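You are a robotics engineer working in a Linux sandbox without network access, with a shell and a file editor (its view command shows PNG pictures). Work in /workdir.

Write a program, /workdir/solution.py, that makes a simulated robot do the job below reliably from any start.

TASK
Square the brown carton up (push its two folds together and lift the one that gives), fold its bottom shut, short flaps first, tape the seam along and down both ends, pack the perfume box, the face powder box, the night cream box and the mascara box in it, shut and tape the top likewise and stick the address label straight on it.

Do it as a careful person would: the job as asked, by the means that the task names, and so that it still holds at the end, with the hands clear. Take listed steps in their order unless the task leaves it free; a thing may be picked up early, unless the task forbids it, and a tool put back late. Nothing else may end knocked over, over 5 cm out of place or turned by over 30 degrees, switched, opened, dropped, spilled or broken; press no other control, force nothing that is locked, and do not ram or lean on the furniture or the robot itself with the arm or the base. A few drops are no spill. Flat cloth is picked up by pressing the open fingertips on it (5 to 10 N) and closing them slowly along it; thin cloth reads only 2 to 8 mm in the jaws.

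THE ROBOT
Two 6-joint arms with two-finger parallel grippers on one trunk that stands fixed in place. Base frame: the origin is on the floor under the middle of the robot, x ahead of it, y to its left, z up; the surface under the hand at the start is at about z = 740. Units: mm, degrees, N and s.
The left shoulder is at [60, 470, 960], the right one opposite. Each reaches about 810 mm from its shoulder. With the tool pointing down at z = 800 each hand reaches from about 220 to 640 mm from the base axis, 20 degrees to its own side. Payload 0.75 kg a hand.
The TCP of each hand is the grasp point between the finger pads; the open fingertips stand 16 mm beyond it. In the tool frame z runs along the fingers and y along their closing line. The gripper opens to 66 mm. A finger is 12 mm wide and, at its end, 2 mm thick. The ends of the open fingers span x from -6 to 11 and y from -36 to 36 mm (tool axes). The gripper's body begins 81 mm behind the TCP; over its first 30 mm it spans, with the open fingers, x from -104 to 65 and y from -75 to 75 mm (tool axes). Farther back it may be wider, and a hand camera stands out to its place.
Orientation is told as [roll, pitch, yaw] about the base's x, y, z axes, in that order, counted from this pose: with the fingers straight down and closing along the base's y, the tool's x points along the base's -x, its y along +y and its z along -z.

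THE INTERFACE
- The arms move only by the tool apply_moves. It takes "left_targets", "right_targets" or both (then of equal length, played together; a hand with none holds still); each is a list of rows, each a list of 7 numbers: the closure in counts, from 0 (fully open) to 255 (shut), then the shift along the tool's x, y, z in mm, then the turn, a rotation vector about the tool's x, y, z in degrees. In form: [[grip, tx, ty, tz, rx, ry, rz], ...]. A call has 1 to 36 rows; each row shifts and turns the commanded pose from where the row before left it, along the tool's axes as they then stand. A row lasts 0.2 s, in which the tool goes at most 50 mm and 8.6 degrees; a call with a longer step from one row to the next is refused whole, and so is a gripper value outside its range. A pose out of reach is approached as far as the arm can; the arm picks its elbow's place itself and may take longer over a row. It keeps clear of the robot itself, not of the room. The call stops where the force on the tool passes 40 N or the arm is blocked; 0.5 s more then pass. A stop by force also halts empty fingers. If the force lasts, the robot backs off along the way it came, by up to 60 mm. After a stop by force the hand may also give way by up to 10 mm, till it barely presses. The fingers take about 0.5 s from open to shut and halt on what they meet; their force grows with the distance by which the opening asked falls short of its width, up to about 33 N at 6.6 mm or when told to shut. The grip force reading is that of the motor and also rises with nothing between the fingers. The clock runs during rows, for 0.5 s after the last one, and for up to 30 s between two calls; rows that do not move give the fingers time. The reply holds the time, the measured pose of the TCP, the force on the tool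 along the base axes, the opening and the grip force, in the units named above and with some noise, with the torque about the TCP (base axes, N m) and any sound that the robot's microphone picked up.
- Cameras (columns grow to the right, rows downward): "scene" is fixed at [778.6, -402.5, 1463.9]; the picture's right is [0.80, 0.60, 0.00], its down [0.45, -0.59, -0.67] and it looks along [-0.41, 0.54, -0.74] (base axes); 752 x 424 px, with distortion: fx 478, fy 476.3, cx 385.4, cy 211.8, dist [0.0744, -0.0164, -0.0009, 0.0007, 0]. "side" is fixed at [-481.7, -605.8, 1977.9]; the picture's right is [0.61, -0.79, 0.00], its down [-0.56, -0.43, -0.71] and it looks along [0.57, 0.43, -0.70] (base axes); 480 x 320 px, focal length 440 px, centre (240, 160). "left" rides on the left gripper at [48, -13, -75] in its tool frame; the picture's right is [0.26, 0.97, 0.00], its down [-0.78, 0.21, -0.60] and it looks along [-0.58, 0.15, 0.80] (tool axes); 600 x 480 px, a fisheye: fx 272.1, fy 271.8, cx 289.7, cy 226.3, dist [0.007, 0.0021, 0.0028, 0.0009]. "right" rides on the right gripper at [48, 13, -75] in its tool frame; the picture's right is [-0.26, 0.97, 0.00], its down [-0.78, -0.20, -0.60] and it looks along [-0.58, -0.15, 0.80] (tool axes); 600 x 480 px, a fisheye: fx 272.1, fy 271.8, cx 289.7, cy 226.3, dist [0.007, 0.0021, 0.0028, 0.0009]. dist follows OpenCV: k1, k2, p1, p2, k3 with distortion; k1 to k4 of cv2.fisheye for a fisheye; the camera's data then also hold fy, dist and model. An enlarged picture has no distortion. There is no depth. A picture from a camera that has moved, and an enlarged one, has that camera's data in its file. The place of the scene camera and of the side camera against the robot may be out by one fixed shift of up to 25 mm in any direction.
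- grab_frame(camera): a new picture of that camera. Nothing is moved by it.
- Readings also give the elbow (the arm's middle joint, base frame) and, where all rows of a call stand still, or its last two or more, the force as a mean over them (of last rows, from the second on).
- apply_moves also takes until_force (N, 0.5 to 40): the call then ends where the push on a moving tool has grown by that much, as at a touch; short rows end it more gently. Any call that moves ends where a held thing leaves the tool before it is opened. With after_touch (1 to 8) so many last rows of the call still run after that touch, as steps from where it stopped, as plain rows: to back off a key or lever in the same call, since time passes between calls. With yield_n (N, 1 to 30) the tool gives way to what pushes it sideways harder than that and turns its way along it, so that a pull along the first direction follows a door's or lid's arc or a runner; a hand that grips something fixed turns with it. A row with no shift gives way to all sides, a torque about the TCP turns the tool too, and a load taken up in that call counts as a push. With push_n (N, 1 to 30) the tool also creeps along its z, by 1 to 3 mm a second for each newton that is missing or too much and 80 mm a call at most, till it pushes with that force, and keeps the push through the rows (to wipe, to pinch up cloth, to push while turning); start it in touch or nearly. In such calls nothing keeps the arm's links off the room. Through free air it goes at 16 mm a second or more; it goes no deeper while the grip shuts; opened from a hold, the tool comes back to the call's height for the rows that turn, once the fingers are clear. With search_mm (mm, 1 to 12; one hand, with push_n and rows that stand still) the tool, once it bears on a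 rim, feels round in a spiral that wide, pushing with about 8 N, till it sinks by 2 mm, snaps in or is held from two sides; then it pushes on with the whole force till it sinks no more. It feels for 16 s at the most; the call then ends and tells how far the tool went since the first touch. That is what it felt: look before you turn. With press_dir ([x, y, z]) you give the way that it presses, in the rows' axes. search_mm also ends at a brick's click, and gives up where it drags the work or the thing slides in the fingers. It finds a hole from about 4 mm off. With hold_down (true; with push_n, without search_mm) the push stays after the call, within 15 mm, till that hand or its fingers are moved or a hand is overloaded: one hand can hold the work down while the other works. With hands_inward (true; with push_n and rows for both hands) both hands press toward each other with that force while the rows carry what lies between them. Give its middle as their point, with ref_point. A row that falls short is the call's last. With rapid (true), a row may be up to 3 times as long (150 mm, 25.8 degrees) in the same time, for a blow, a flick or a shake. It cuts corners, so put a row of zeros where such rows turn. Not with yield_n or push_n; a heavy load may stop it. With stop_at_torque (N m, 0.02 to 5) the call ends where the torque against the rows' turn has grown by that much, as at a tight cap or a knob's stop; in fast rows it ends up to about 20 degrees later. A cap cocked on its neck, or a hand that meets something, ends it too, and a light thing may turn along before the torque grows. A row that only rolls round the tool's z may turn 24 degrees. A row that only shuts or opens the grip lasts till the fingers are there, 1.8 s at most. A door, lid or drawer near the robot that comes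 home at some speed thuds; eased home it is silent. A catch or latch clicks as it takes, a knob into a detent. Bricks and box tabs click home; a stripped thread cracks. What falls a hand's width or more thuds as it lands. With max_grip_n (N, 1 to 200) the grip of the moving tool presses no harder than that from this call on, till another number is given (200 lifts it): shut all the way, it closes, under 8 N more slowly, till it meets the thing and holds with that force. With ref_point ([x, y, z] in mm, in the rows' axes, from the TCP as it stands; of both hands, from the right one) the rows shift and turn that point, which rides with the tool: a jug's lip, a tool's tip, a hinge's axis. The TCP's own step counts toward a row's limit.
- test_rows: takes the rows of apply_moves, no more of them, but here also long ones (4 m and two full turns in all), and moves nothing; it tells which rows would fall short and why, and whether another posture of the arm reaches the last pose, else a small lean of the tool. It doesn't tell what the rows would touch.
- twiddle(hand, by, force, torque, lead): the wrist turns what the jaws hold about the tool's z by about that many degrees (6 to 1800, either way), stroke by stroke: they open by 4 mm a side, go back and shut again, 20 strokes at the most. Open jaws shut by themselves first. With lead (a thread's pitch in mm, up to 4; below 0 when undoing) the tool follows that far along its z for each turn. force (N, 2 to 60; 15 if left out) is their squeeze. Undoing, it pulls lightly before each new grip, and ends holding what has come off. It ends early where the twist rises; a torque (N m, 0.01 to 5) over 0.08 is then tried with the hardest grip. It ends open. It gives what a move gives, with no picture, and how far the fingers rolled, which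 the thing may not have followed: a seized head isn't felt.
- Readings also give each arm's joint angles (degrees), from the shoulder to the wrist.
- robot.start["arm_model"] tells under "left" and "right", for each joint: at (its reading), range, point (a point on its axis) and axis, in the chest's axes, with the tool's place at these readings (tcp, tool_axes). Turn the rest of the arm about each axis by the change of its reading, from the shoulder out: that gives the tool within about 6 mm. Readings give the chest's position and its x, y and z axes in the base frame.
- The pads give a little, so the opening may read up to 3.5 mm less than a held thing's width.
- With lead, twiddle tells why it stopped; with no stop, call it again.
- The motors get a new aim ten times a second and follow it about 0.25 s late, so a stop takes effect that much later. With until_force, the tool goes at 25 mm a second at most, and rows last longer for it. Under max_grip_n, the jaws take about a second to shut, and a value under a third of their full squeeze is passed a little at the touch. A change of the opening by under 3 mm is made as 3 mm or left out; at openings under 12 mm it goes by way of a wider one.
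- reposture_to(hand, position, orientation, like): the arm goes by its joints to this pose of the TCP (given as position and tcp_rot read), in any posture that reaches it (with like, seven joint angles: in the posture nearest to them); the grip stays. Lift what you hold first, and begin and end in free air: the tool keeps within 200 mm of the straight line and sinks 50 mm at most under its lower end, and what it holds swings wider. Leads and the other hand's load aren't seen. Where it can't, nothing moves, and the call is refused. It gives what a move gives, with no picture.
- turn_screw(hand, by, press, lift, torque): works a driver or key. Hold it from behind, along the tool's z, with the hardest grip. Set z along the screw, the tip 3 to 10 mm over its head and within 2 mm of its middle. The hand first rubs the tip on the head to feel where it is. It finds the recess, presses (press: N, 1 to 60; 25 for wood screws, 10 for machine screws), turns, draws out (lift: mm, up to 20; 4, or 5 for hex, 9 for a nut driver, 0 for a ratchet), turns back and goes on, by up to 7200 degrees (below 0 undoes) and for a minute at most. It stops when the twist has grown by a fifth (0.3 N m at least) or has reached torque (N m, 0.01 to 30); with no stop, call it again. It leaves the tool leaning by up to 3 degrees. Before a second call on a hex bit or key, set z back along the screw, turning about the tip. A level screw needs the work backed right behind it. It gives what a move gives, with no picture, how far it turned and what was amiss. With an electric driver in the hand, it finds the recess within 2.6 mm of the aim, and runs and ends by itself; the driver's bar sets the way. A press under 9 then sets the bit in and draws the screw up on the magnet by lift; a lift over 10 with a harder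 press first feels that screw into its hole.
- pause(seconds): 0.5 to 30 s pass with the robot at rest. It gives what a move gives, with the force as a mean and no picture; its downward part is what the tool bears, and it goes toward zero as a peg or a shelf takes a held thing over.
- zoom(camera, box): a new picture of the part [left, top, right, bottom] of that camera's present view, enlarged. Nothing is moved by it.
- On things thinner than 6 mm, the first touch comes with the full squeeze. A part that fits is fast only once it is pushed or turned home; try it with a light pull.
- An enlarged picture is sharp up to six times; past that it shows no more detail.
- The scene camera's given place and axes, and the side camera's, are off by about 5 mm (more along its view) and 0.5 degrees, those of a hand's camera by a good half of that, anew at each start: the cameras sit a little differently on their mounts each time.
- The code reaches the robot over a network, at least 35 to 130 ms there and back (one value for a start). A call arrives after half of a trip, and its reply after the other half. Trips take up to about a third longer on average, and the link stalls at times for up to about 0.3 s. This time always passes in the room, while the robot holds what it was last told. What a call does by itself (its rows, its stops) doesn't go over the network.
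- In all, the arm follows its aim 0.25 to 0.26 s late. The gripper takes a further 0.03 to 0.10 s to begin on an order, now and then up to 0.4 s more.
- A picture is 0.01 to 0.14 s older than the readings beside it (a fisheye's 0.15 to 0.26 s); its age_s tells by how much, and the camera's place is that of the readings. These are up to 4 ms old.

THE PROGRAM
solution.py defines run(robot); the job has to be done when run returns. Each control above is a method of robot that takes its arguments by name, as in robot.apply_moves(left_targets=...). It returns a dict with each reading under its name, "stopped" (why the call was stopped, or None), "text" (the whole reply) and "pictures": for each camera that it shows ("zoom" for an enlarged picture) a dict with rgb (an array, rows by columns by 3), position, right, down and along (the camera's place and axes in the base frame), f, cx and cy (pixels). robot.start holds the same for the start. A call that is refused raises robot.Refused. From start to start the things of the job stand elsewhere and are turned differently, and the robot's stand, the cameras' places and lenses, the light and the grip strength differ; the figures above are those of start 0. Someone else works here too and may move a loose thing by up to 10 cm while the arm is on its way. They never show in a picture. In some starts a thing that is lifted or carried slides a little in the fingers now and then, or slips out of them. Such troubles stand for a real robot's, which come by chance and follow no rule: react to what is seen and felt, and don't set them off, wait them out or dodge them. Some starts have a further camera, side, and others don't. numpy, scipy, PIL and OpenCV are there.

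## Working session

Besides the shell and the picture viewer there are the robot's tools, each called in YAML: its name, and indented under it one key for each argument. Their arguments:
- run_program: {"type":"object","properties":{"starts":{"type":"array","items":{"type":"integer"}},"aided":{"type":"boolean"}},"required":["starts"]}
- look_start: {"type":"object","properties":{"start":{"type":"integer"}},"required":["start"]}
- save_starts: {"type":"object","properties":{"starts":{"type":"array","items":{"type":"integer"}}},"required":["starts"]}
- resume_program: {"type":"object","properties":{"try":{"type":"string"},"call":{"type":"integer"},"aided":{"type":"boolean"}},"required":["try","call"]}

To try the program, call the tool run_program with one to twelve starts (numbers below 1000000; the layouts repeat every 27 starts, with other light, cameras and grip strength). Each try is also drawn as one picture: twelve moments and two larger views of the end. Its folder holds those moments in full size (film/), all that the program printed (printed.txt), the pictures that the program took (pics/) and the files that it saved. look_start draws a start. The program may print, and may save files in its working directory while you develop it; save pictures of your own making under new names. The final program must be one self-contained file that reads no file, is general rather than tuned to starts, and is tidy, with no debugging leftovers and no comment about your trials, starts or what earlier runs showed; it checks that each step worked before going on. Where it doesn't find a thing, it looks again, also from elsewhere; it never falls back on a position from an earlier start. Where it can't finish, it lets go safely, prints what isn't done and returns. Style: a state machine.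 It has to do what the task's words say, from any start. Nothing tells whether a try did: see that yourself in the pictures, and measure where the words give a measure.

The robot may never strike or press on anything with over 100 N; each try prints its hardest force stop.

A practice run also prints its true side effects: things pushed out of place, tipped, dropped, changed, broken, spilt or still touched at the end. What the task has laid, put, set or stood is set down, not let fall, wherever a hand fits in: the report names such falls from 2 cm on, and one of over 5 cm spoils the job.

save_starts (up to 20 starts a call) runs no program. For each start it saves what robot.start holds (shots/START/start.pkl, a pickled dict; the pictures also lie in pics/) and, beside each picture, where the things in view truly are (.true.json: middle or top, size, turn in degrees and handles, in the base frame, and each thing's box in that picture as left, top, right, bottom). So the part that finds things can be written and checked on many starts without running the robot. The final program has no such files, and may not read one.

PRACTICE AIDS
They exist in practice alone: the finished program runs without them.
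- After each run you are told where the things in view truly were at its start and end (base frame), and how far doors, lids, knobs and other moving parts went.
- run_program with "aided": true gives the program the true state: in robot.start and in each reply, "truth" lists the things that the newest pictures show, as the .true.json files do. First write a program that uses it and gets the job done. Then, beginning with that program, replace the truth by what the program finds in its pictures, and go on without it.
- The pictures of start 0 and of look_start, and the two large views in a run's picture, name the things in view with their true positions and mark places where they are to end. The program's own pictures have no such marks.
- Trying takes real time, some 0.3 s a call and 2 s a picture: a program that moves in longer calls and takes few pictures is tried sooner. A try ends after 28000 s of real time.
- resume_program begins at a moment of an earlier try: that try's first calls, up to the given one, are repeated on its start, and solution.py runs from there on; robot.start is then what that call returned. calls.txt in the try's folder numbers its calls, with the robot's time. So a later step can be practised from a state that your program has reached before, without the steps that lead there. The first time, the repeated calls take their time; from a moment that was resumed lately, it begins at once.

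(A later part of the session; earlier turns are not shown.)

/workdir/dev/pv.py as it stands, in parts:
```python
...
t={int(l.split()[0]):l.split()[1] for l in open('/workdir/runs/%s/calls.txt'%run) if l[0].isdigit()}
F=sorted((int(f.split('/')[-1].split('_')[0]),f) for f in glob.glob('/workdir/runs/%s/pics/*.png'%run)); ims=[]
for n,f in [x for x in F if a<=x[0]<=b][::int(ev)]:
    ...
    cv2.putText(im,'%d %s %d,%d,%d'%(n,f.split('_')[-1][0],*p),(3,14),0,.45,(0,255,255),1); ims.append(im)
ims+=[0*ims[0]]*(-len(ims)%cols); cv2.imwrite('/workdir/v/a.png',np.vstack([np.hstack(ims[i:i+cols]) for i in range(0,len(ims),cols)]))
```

run_program:
  starts: [366,377,388,399,410,421]

```text
start 366: the program ran to its end; ended at 2119 s after 1173 calls; force stops 0; side effects: none; picture: runs/161_start366/film.png
truly, at the start (base frame, mm): perfume box middle [373.0, 262.0, 757.0], turned 121.0 degrees; brown carton inside top [455.0, 105.0, 813.0], turned -90.0 degrees; face powder box middle [445.0, -283.0, 752.0], turned -140.0 degrees; night cream box middle [537.0, 294.0, 758.0], turned 123.0 degrees; mascara box middle [665.0, -125.0, 751.0], turned -121.0 degrees; address label middle [613.0, -240.0, 815.0], turned -90.0 degrees; brown carton left bottom flap middle [418.0, 135.0, 748.0], turned to 0.0 degrees (shut 90.0, open 0.0); brown carton front bottom flap middle [414.0, 105.0, 742.0], turned to 0.0 degrees (shut 90.0, open 0.0); brown carton left wall middle [495.0, 135.0, 748.0], turned to 2.0 degrees (shut 90.0, open 0.0); hook rack sign middle [445.0, -625.0, 766.0], turned -90.0 degrees; notched bar middle [380.0, -625.0, 749.0], turned -90.0 degrees; brown carton left top flap middle [572.0, 135.0, 748.0], turned to 0.0 degrees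 (shut 90.0, open 0.0); brown carton back bottom flap middle [414.0, -35.0, 751.0], turned to 0.0 degrees (shut 90.0, open 0.0); saddle hook middle [456.0, -825.0, 771.0], turned -90.0 degrees; brown carton front top flap middle [576.0, 105.0, 742.0], turned to 0.0 degrees (shut 90.0, open 0.0); brown carton back wall middle [495.0, -35.0, 751.0], turned to 178.0 degrees (shut 90.0, open 0.0)
truly, at the end (base frame, mm): brown carton middle [367.0, 172.0, 787.0], turned 24.0 degrees; perfume box middle [370.0, 97.0, 764.0], turned 114.0 degrees; brown carton inside top [395.0, 107.0, 748.0], turned 24.0 degrees; face powder box middle [438.0, 124.0, 759.0], turned 23.0 degrees; night cream box middle [439.0, 127.0, 789.0], turned -157.0 degrees; mascara box middle [376.0, 98.0, 791.0], turned 115.0 degrees; address label middle [409.0, 74.0, 835.0], turned -67.0 degrees; purple sponge pack middle [405.0, -410.0, 785.0], turned -90.0 degrees; pink sponge pack middle [505.0, -410.0, 785.0], turned -90.0 degrees; red tape gun middle [523.0, 404.0, 769.0], turned -1.0 degrees; hook rack sign middle [445.0, -625.0, 766.0], turned -90.0 degrees; notched bar middle [380.0, -625.0, 749.0], turned -90.0 degrees; orange sponge pack middle [605.0, -410.0, 785.0], turned -90.0 degrees; brown carton front top flap middle [381.0, 140.0, 833.0], turned to 90.1 degrees (shut 90.0, open 0.0)
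truly, parts that move: brown carton left bottom flap turns from 90 (shut) to 0 (open) degrees: 0 at the start, 0 to 90.1 on the way, 89.7 at the end; brown carton front bottom flap turns from 90 (shut) to 0 (open) degrees: 0 at the start, -1.5 to 90.3 on the way, 90 at the end; brown carton left wall turns from 90 (shut) to 0 (open) degrees: 2 at the start, 2 to 135 on the way, 89.4 at the end; brown carton left top flap turns from 90 (shut) to 0 (open) degrees: 0 at the start, -2.3 to 98.6 on the way, 89.9 at the end; brown carton back bottom flap turns from 90 (shut) to 0 (open) degrees: 0 at the start, -1.5 to 90.3 on the way, 90 at the end; brown carton front top flap turns from 90 (shut) to 0 (open) degrees: 0 at the start, -84.6 to 90.3 on the way, 90.1 at the end; brown carton back wall turns from 90 (shut) to 0 (open) degrees: 178 at the start, 45 to 178 on the way, 90.6 at the end; brown carton right bottom flap turns from 90 (shut) to 0 (open) degrees: -0 at the start, -0 to 101.7 on the way, 89.7 at the end
pack: the night cream box is not where it was
pack: stopped in row 4 (left hand): the held thing left the tool; the commanded pose is now the measured one
The carton is packed, taped and labelled.

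start 377: the program ran to its end; ended at 2583 s after 1507 calls; force stops 0; side effects: none; picture: runs/161_start377/film.png
truly, at the start (base frame, mm): perfume box middle [461.0, 262.0, 757.0], turned -96.0 degrees; brown carton inside top [413.0, 66.0, 813.0], turned -83.0 degrees; face powder box middle [498.0, -229.0, 752.0], turned 112.0 degrees; night cream box middle [604.0, 256.0, 758.0], turned 77.0 degrees; mascara box middle [531.0, -327.0, 751.0], turned 47.0 degrees; address label middle [684.0, -270.0, 815.0], turned -99.0 degrees; brown carton left bottom flap middle [372.0, 91.0, 748.0], turned to 0.0 degrees (shut 90.0, open 0.0); brown carton left wall middle [449.0, 100.0, 748.0], turned to 2.0 degrees (shut 90.0, open 0.0); brown carton front bottom flap middle [372.0, 61.0, 742.0], turned to 0.0 degrees (shut 90.0, open 0.0); brown carton left top flap middle [526.0, 109.0, 748.0], turned to 0.0 degrees (shut 90.0, open 0.0); brown carton front top flap middle [534.0, 80.0, 742.0], turned to 0.0 degrees (shut 90.0, open 0.0); brown carton back bottom flap middle [388.0, -78.0, 751.0], turned to 0.0 degrees (shut 90.0, open 0.0); brown carton back wall middle [469.0, -69.0, 751.0], turned to 178.0 degrees (shut 90.0, open 0.0); brown carton right bottom flap middle [395.0, -107.0, 744.0], turned to -0.0 degrees (shut 90.0, open 0.0); brown carton back top flap middle [550.0, -59.0, 751.0], turned to 0.0 degrees (shut 90.0, open 0.0); brown carton right wall middle [472.0, -99.0, 744.0], turned to 2.0 degrees (shut 90.0, open 0.0)
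truly, at the end (base frame, mm): brown carton middle [392.0, 168.0, 787.0], turned 24.0 degrees; perfume box middle [392.0, 88.0, 764.0], turned -67.0 degrees; brown carton inside top [421.0, 102.0, 748.0], turned 24.0 degrees; face powder box middle [466.0, 119.0, 759.0], turned -66.0 degrees; night cream box middle [462.0, 119.0, 789.0], turned 115.0 degrees; mascara box middle [393.0, 90.0, 792.0], turned -66.0 degrees; address label middle [434.0, 72.0, 835.0], turned -66.0 degrees; purple sponge pack middle [455.0, -410.0, 785.0], turned -90.0 degrees; pink sponge pack middle [555.0, -410.0, 785.0], turned -90.0 degrees; hook rack sign middle [495.0, -625.0, 766.0], turned -90.0 degrees; notched bar middle [430.0, -625.0, 749.0], turned -90.0 degrees; red tape gun middle [623.0, 445.0, 769.0], turned 8.0 degrees
truly, parts that move: brown carton left bottom flap turns from 90 (shut) to 0 (open) degrees: 0 at the start, 0 to 94.1 on the way, 89.7 at the end; brown carton left wall turns from 90 (shut) to 0 (open) degrees: 2 at the start, 2 to 135 on the way, 89.3 at the end; brown carton front bottom flap turns from 90 (shut) to 0 (open) degrees: 0 at the start, -1.5 to 90.4 on the way, 90 at the end; brown carton left top flap turns from 90 (shut) to 0 (open) degrees: 0 at the start, -0.3 to 94.5 on the way, 89.9 at the end; brown carton front top flap turns from 90 (shut) to 0 (open) degrees: 0 at the start, -82.7 to 90.4 on the way, 90.2 at the end; brown carton back bottom flap turns from 90 (shut) to 0 (open) degrees: 0 at the start, -1.5 to 90.3 on the way, 90 at the end; brown carton back wall turns from 90 (shut) to 0 (open) degrees: 178 at the start, 45 to 178 on the way, 90.7 at the end; brown carton right bottom flap turns from 90 (shut) to 0 (open)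 degrees: -0 at the start, -0.2 to 97.3 on the way, 89.7 at the end
clear: stopped in row 1 (left hand): the held thing left the tool; the commanded pose is now the measured one
check_tape: the tape does not run all the way
check_tape: the tape does not run all the way
The carton is packed, taped and labelled.

start 388: the program ran to its end; ended at 1909 s after 1110 calls; force stops 0; side effects: none; picture: runs/161_start388/film.png
truly, at the start (base frame, mm): perfume box middle [328.0, 230.0, 757.0], turned 154.0 degrees; brown carton inside top [444.0, 112.0, 813.0], turned -97.0 degrees; face powder box middle [309.0, 63.0, 752.0], turned -85.0 degrees; night cream box middle [504.0, 302.0, 758.0], turned -117.0 degrees; mascara box middle [366.0, -187.0, 751.0], turned 131.0 degrees; address label middle [542.0, -229.0, 815.0], turned -85.0 degrees; brown carton left bottom flap middle [410.0, 147.0, 748.0], turned to 0.0 degrees (shut 90.0, open 0.0); brown carton left wall middle [487.0, 137.0, 748.0], turned to 2.0 degrees (shut 90.0, open 0.0); brown carton front bottom flap middle [402.0, 117.0, 742.0], turned to 0.0 degrees (shut 90.0, open 0.0); red tape gun middle [524.0, 420.0, 769.0], turned 1.0 degrees; brown carton left top flap middle [564.0, 128.0, 748.0], turned to 0.0 degrees (shut 90.0, open 0.0); brown carton back bottom flap middle [385.0, -22.0, 751.0], turned to 0.0 degrees (shut 90.0, open 0.0); brown carton right bottom flap middle [386.0, -52.0, 744.0], turned to -0.0 degrees (shut 90.0, open 0.0); brown carton front top flap middle [564.0, 97.0, 742.0], turned to 0.0 degrees (shut 90.0, open 0.0); brown carton back wall middle [466.0, -32.0, 751.0], turned to 178.0 degrees (shut 90.0, open 0.0); brown carton right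 wall middle [462.0, -62.0, 744.0], turned to 2.0 degrees (shut 90.0, open 0.0)
truly, at the end (base frame, mm): brown carton middle [356.0, 154.0, 787.0], turned 18.0 degrees; perfume box middle [348.0, 75.0, 764.0], turned -72.0 degrees; brown carton inside top [378.0, 86.0, 748.0], turned 18.0 degrees; face powder box middle [420.0, 98.0, 759.0], turned 17.0 degrees; night cream box middle [422.0, 99.0, 789.0], turned 17.0 degrees; mascara box middle [339.0, 73.0, 792.0], turned -73.0 degrees; address label middle [387.0, 49.0, 835.0], turned -72.0 degrees; purple sponge pack middle [355.0, -410.0, 785.0], turned -90.0 degrees; pink sponge pack middle [455.0, -410.0, 785.0], turned -90.0 degrees; hook rack sign middle [395.0, -625.0, 766.0], turned -90.0 degrees; red tape gun middle [530.0, 419.0, 769.0], turned 2.0 degrees; orange sponge pack middle [555.0, -410.0, 785.0], turned -90.0 degrees; notched bar middle [330.0, -625.0, 749.0], turned -90.0 degrees; hook rack base middle [515.0, -625.0, 751.0], turned -90.0 degrees
truly, parts that move: brown carton left bottom flap turns from 90 (shut) to 0 (open) degrees: 0 at the start, 0 to 90 on the way, 89.7 at the end; brown carton left wall turns from 90 (shut) to 0 (open) degrees: 2 at the start, 2 to 135 on the way, 89.7 at the end; brown carton front bottom flap turns from 90 (shut) to 0 (open) degrees: 0 at the start, -1.5 to 90.3 on the way, 90 at the end; brown carton left top flap turns from 90 (shut) to 0 (open) degrees: 0 at the start, -0.8 to 93.9 on the way, 89.9 at the end; brown carton back bottom flap turns from 90 (shut) to 0 (open) degrees: 0 at the start, -1.9 to 90.3 on the way, 90 at the end; brown carton right bottom flap turns from 90 (shut) to 0 (open) degrees: -0 at the start, -0.1 to 101.2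 on the way, 89.7 at the end; brown carton front top flap turns from 90 (shut) to 0 (open) degrees: 0 at the start, -85.5 to 90.3 on the way, 90.1 at the end; brown carton back wall turns from 90 (shut) to 0 (open) degrees: 178 at the start, 45 to 178 on the way, 90.3 at the end
The carton is packed, taped and labelled.

start 399: the program ran to its end; ended at 2070 s after 1172 calls; force stops 0; side effects: none; picture: runs/161_start399/film.png
truly, at the start (base frame, mm): perfume box middle [391.0, 385.0, 757.0], turned 95.0 degrees; brown carton inside top [440.0, 165.0, 813.0], turned -107.0 degrees; face powder box middle [528.0, -144.0, 752.0], turned -176.0 degrees; night cream box middle [612.0, 296.0, 758.0], turned 13.0 degrees; mascara box middle [480.0, -269.0, 751.0], turned 157.0 degrees; address label middle [587.0, -147.0, 815.0], turned -101.0 degrees; brown carton left bottom flap middle [413.0, 205.0, 748.0], turned to 0.0 degrees (shut 90.0, open 0.0); brown carton front bottom flap middle [400.0, 177.0, 742.0], turned to 0.0 degrees (shut 90.0, open 0.0); brown carton right bottom flap middle [355.0, 13.0, 744.0], turned to -0.0 degrees (shut 90.0, open 0.0); brown carton left wall middle [487.0, 182.0, 748.0], turned to 2.0 degrees (shut 90.0, open 0.0); brown carton right wall middle [429.0, -10.0, 744.0], turned to 2.0 degrees (shut 90.0, open 0.0); brown carton back bottom flap middle [360.0, 43.0, 751.0], turned to 0.0 degrees (shut 90.0, open 0.0); brown carton back wall middle [438.0, 19.0, 751.0], turned to 178.0 degrees (shut 90.0, open 0.0); brown carton right top flap middle [503.0, -32.0, 744.0], turned to -0.0 degrees (shut 90.0, open 0.0); brown carton back top flap middle [515.0, -4.0, 751.0], turned to 0.0 degrees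 (shut 90.0, open 0.0); brown carton left top flap middle [561.0, 160.0, 748.0], turned to 0.0 degrees (shut 90.0, open 0.0)
truly, at the end (base frame, mm): brown carton middle [361.0, 162.0, 787.0], turned 24.0 degrees; perfume box middle [365.0, 85.0, 764.0], turned 114.0 degrees; brown carton inside top [390.0, 96.0, 748.0], turned 24.0 degrees; face powder box middle [433.0, 114.0, 759.0], turned 24.0 degrees; night cream box middle [432.0, 115.0, 789.0], turned -66.0 degrees; mascara box middle [367.0, 88.0, 792.0], turned 113.0 degrees; address label middle [404.0, 63.0, 835.0], turned -66.0 degrees; purple sponge pack middle [405.0, -360.0, 785.0], turned -90.0 degrees; hook rack sign middle [445.0, -575.0, 766.0], turned -90.0 degrees; notched bar middle [380.0, -575.0, 749.0], turned -90.0 degrees; pink sponge pack middle [505.0, -360.0, 785.0], turned -90.0 degrees; hook rack base middle [565.0, -575.0, 751.0], turned -90.0 degrees; orange sponge pack middle [605.0, -360.0, 785.0], turned -90.0 degrees; brown carton front top flap middle [376.0, 129.0, 833.0], turned to 90.1 degrees (shut 90.0, open 0.0)
truly, parts that move: brown carton left bottom flap turns from 90 (shut) to 0 (open) degrees: 0 at the start, 0 to 94.1 on the way, 89.7 at the end; brown carton front bottom flap turns from 90 (shut) to 0 (open) degrees: 0 at the start, -1.5 to 90.3 on the way, 90 at the end; brown carton right bottom flap turns from 90 (shut) to 0 (open) degrees: -0 at the start, -0.1 to 97.5 on the way, 89.7 at the end; brown carton left wall turns from 90 (shut) to 0 (open) degrees: 2 at the start, 2 to 135 on the way, 89.3 at the end; brown carton right wall turns from 90 (shut) to 0 (open) degrees: 2 at the start, 2 to 135 on the way, 89.3 at the end; brown carton back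 bottom flap turns from 90 (shut) to 0 (open) degrees: 0 at the start, -1.7 to 90.4 on the way, 90 at the end; brown carton back wall turns from 90 (shut) to 0 (open) degrees: 178 at the start, 45 to 178 on the way, 90.7 at the end; brown carton right top flap turns from 90 (shut) to 0 (open) degrees: -0 at the start, -1.2 to 92.8 on the way, 89.8 at the end
clear: stopped in row 4 (left hand): the held thing left the tool; the commanded pose is now the measured one
The carton is packed, taped and labelled.

start 410: the program ran to its end; ended at 2035 s after 1117 calls; force stops 0; side effects: none; picture: runs/161_start410/film.png
truly, at the start (base frame, mm): brown carton middle [338.0, 12.0, 742.0], turned -67.0 degrees; perfume box middle [298.0, 293.0, 757.0], turned 179.0 degrees; brown carton inside top [301.0, -4.0, 813.0], turned -67.0 degrees; face powder box middle [318.0, -303.0, 752.0], turned 164.0 degrees; night cream box middle [384.0, 250.0, 758.0], turned 120.0 degrees; mascara box middle [550.0, 5.0, 751.0], turned -106.0 degrees; address label middle [456.0, -315.0, 815.0], turned -64.0 degrees; brown carton back wall middle [391.0, -118.0, 751.0], turned to 178.0 degrees (shut 90.0, open 0.0); brown carton back bottom flap middle [316.0, -149.0, 751.0], turned to 0.0 degrees (shut 90.0, open 0.0); brown carton back top flap middle [467.0, -86.0, 751.0], turned to 0.0 degrees (shut 90.0, open 0.0); label feeder middle [513.0, -287.0, 777.0], turned -64.0 degrees; brown carton left wall middle [326.0, 39.0, 748.0], turned to 2.0 degrees (shut 90.0, open 0.0); brown carton left top flap middle [398.0, 69.0, 748.0], turned to 0.0 degrees (shut 90.0, open 0.0); brown carton front bottom flap middle [263.0, -20.0, 742.0], turned to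 0.0 degrees (shut 90.0, open 0.0); brown carton front top flap middle [413.0, 43.0, 742.0], turned to 0.0 degrees (shut 90.0, open 0.0); brown carton left bottom flap middle [255.0, 10.0, 748.0], turned to 0.0 degrees (shut 90.0, open 0.0)
truly, at the end (base frame, mm): brown carton middle [334.0, 213.0, 787.0], turned 26.0 degrees; perfume box middle [334.0, 132.0, 764.0], turned -65.0 degrees; brown carton inside top [365.0, 148.0, 748.0], turned 26.0 degrees; face powder box middle [406.0, 166.0, 759.0], turned -64.0 degrees; night cream box middle [404.0, 167.0, 789.0], turned 25.0 degrees; mascara box middle [334.0, 133.0, 792.0], turned 116.0 degrees; address label middle [381.0, 120.0, 835.0], turned -63.0 degrees; pink sponge pack middle [405.0, -410.0, 785.0], turned -90.0 degrees; red tape gun middle [460.0, 444.0, 769.0], turned 11.0 degrees; purple sponge pack middle [305.0, -410.0, 785.0], turned -90.0 degrees; orange sponge pack middle [505.0, -410.0, 785.0], turned -90.0 degrees; hook rack sign middle [345.0, -625.0, 766.0], turned -90.0 degrees; brown carton front top flap middle [349.0, 181.0, 833.0], turned to 90.1 degrees (shut 90.0, open 0.0); brown carton right top flap middle [426.0, 177.0, 829.0], turned to 90.0 degrees (shut 90.0, open 0.0); label feeder middle [513.0, -287.0, 777.0], turned -64.0 degrees; hook rack base middle [465.0, -625.0, 751.0], turned -90.0 degrees
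truly, parts that move: brown carton back wall turns from 90 (shut) to 0 (open) degrees: 178 at the start, 45 to 178 on the way, 91.3 at the end; brown carton back bottom flap turns from 90 (shut) to 0 (open) degrees: 0 at the start, -2.6 to 90.3 on the way, 90 at the end; brown carton back top flap turns from 90 (shut) to 0 (open) degrees: 0 at the start, -79.3 to 90.3 on the way, 90.3 at the end; brown carton left wall turns from 90 (shut) to 0 (open) degrees: 2 at the start, 2 to 135 on the way, 88.7 at the end; brown carton left top flap turns from 90 (shut) to 0 (open) degrees: 0 at the start, -0.1 to 99.6 on the way, 89.9 at the end; brown carton front bottom flap turns from 90 (shut) to 0 (open) degrees: 0 at the start, -1.5 to 90.3 on the way, 90 at the end; brown carton front top flap turns from 90 (shut) to 0 (open) degrees: 0 at the start, -86.5 to 90.3 on the way, 90.1 at the end; brown carton left bottom flap turns from 90 (shut) to 0 (open) degrees: 0 at the start, 0 to 95.2 on the way, 89.7 at the end
The carton is packed, taped and labelled.

start 421: the program ran to its end; ended at 1920 s after 1129 calls; force stops 0; side effects: none; picture: runs/161_start421/film.png
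truly, at the start (base frame, mm): perfume box middle [387.0, 299.0, 757.0], turned 104.0 degrees; brown carton inside top [430.0, 95.0, 813.0], turned -98.0 degrees; face powder box middle [386.0, -277.0, 752.0], turned 141.0 degrees; night cream box middle [578.0, 240.0, 758.0], turned -111.0 degrees; mascara box middle [568.0, -270.0, 751.0], turned 6.0 degrees; address label middle [630.0, -282.0, 815.0], turned -97.0 degrees; brown carton right bottom flap middle [370.0, -69.0, 744.0], turned to -0.0 degrees (shut 90.0, open 0.0); brown carton right wall middle [447.0, -79.0, 744.0], turned to 2.0 degrees (shut 90.0, open 0.0); brown carton back bottom flap middle [370.0, -38.0, 751.0], turned to 0.0 degrees (shut 90.0, open 0.0); brown carton back wall middle [451.0, -49.0, 751.0], turned to 178.0 degrees (shut 90.0, open 0.0); brown carton right top flap middle [524.0, -89.0, 744.0], turned to -0.0 degrees (shut 90.0, open 0.0); brown carton back top flap middle [531.0, -60.0, 751.0], turned to 0.0 degrees (shut 90.0, open 0.0); brown carton left bottom flap middle [396.0, 130.0, 748.0], turned to 0.0 degrees (shut 90.0, open 0.0); brown carton front bottom flap middle [388.0, 100.0, 742.0], turned to 0.0 degrees (shut 90.0, open 0.0); purple sponge pack middle [405.0, -410.0, 785.0], turned -90.0 degrees; brown carton left wall middle [473.0, 119.0, 748.0], turned to 2.0 degrees (shut 90.0, open 0.0)
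truly, at the end (base frame, mm): brown carton middle [361.0, 175.0, 787.0], turned 21.0 degrees; perfume box middle [357.0, 95.0, 764.0], turned 111.0 degrees; brown carton inside top [387.0, 108.0, 748.0], turned 21.0 degrees; face powder box middle [431.0, 123.0, 759.0], turned -69.0 degrees; night cream box middle [430.0, 121.0, 789.0], turned -69.0 degrees; mascara box middle [359.0, 96.0, 792.0], turned 113.0 degrees; address label middle [398.0, 75.0, 835.0], turned -67.0 degrees; purple sponge pack middle [405.0, -410.0, 785.0], turned -90.0 degrees; pink sponge pack middle [505.0, -410.0, 785.0], turned -90.0 degrees; red tape gun middle [505.0, 461.0, 769.0], turned 4.0 degrees; hook rack sign middle [445.0, -625.0, 766.0], turned -90.0 degrees; notched bar middle [380.0, -625.0, 749.0], turned -90.0 degrees; orange sponge pack middle [605.0, -410.0, 785.0], turned -90.0 degrees; brown carton front top flap middle [374.0, 141.0, 833.0], turned to 90.1 degrees (shut 90.0, open 0.0)
truly, parts that move: brown carton right bottom flap turns from 90 (shut) to 0 (open) degrees: -0 at the start, -0.5 to 101.9 on the way, 89.7 at the end; brown carton right wall turns from 90 (shut) to 0 (open) degrees: 2 at the start, 2 to 135 on the way, 89.3 at the end; brown carton back bottom flap turns from 90 (shut) to 0 (open) degrees: 0 at the start, -1.5 to 90.3 on the way, 90 at the end; brown carton back wall turns from 90 (shut) to 0 (open) degrees: 178 at the start, 45 to 178 on the way, 90.7 at the end; brown carton right top flap turns from 90 (shut) to 0 (open) degrees: -0 at the start, -0 to 92.6 on the way, 89.9 at the end; brown carton back top flap turns from 90 (shut) to 0 (open) degrees: 0 at the start, -85.7 to 90.3 on the way, 90.2 at the end; brown carton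 left bottom flap turns from 90 (shut) to 0 (open) degrees: 0 at the start, 0 to 92.4 on the way, 89.7 at the end; brown carton front bottom flap turns from 90 (shut) to 0 (open) degrees: 0 at the start, -1.5 to 90.3 on the way, 90 at the end
The carton is packed, taped and labelled.
```

```bash
cd /workdir; cat > dev/tv.py <<'E'
"""tv.py runs...: the pictures after each taping, cropped round the carton"""
import sys,glob,cv2,json,numpy as np
rows=[]
for run in sys.argv[1:]:
    F=[f for n,f in sorted((int(f.split('/')[-1].split('_')[0]),f) for f in glob.glob('/workdir/runs/%s/pics/*.png'%run)) if n>0]
    def red(f):
        im=cv2.imread(f)[:200,200:500].astype(int); b,g,r=im[...,0],im[...,1],im[...,2]; return ((r>1.8*g)&(r>1.8*b)&(r>30)).mean()
    held=np.array([f.endswith('left.png') and red(f)>.3 for f in F])
    for i in [i for i in range(8,len(F)-7) if held[i-7:i+1].all() and not held[i+1:i+3].any()]:
        row=[]
        for f in F[i+2:i+7]:
            im=cv2.imread(f); h=cv2.cvtColor(im,cv2.COLOR_BGR2HSV); m=np.uint8((h[...,0]>8)&(h[...,0]<24)&(h[...,1]>75)&(h[...,2]>45)); m=cv2.morphologyEx(m,cv2.MORPH_OPEN,np.ones((7,7)))
            n,l,st,c=cv2.connectedComponentsWithStats(m); u,v=c[1+st[1:,4].argmax()] if n>1 else (300,240)
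            u=int(np.clip(u,125,475)); v=int(np.clip(v,115,365)); x=cv2.resize(im[v-115:v+115,u-125:u+125],None,fx=1.2,fy=1.2,interpolation=cv2.INTER_CUBIC); x=np.uint8(255*(x/255)**.8)
            cv2.putText(x,run.split('start')[1]+' '+f.split('/')[-1][:-4],(3,14),0,.5,(0,255,255),1); row.append(x)
        rows.append(np.hstack(row))
cv2.imwrite('/workdir/v/a.png',np.vstack(rows)); print(len(rows))
E
python3 dev/tv.py 161_start377 161_start366; cp v/a.png v/b.png; python3 dev/tv.py 161_start388 161_start399;  cp v/a.png v/c.png; python3 dev/tv.py 161_start410 161_start421
```

```text
6
4
4
```

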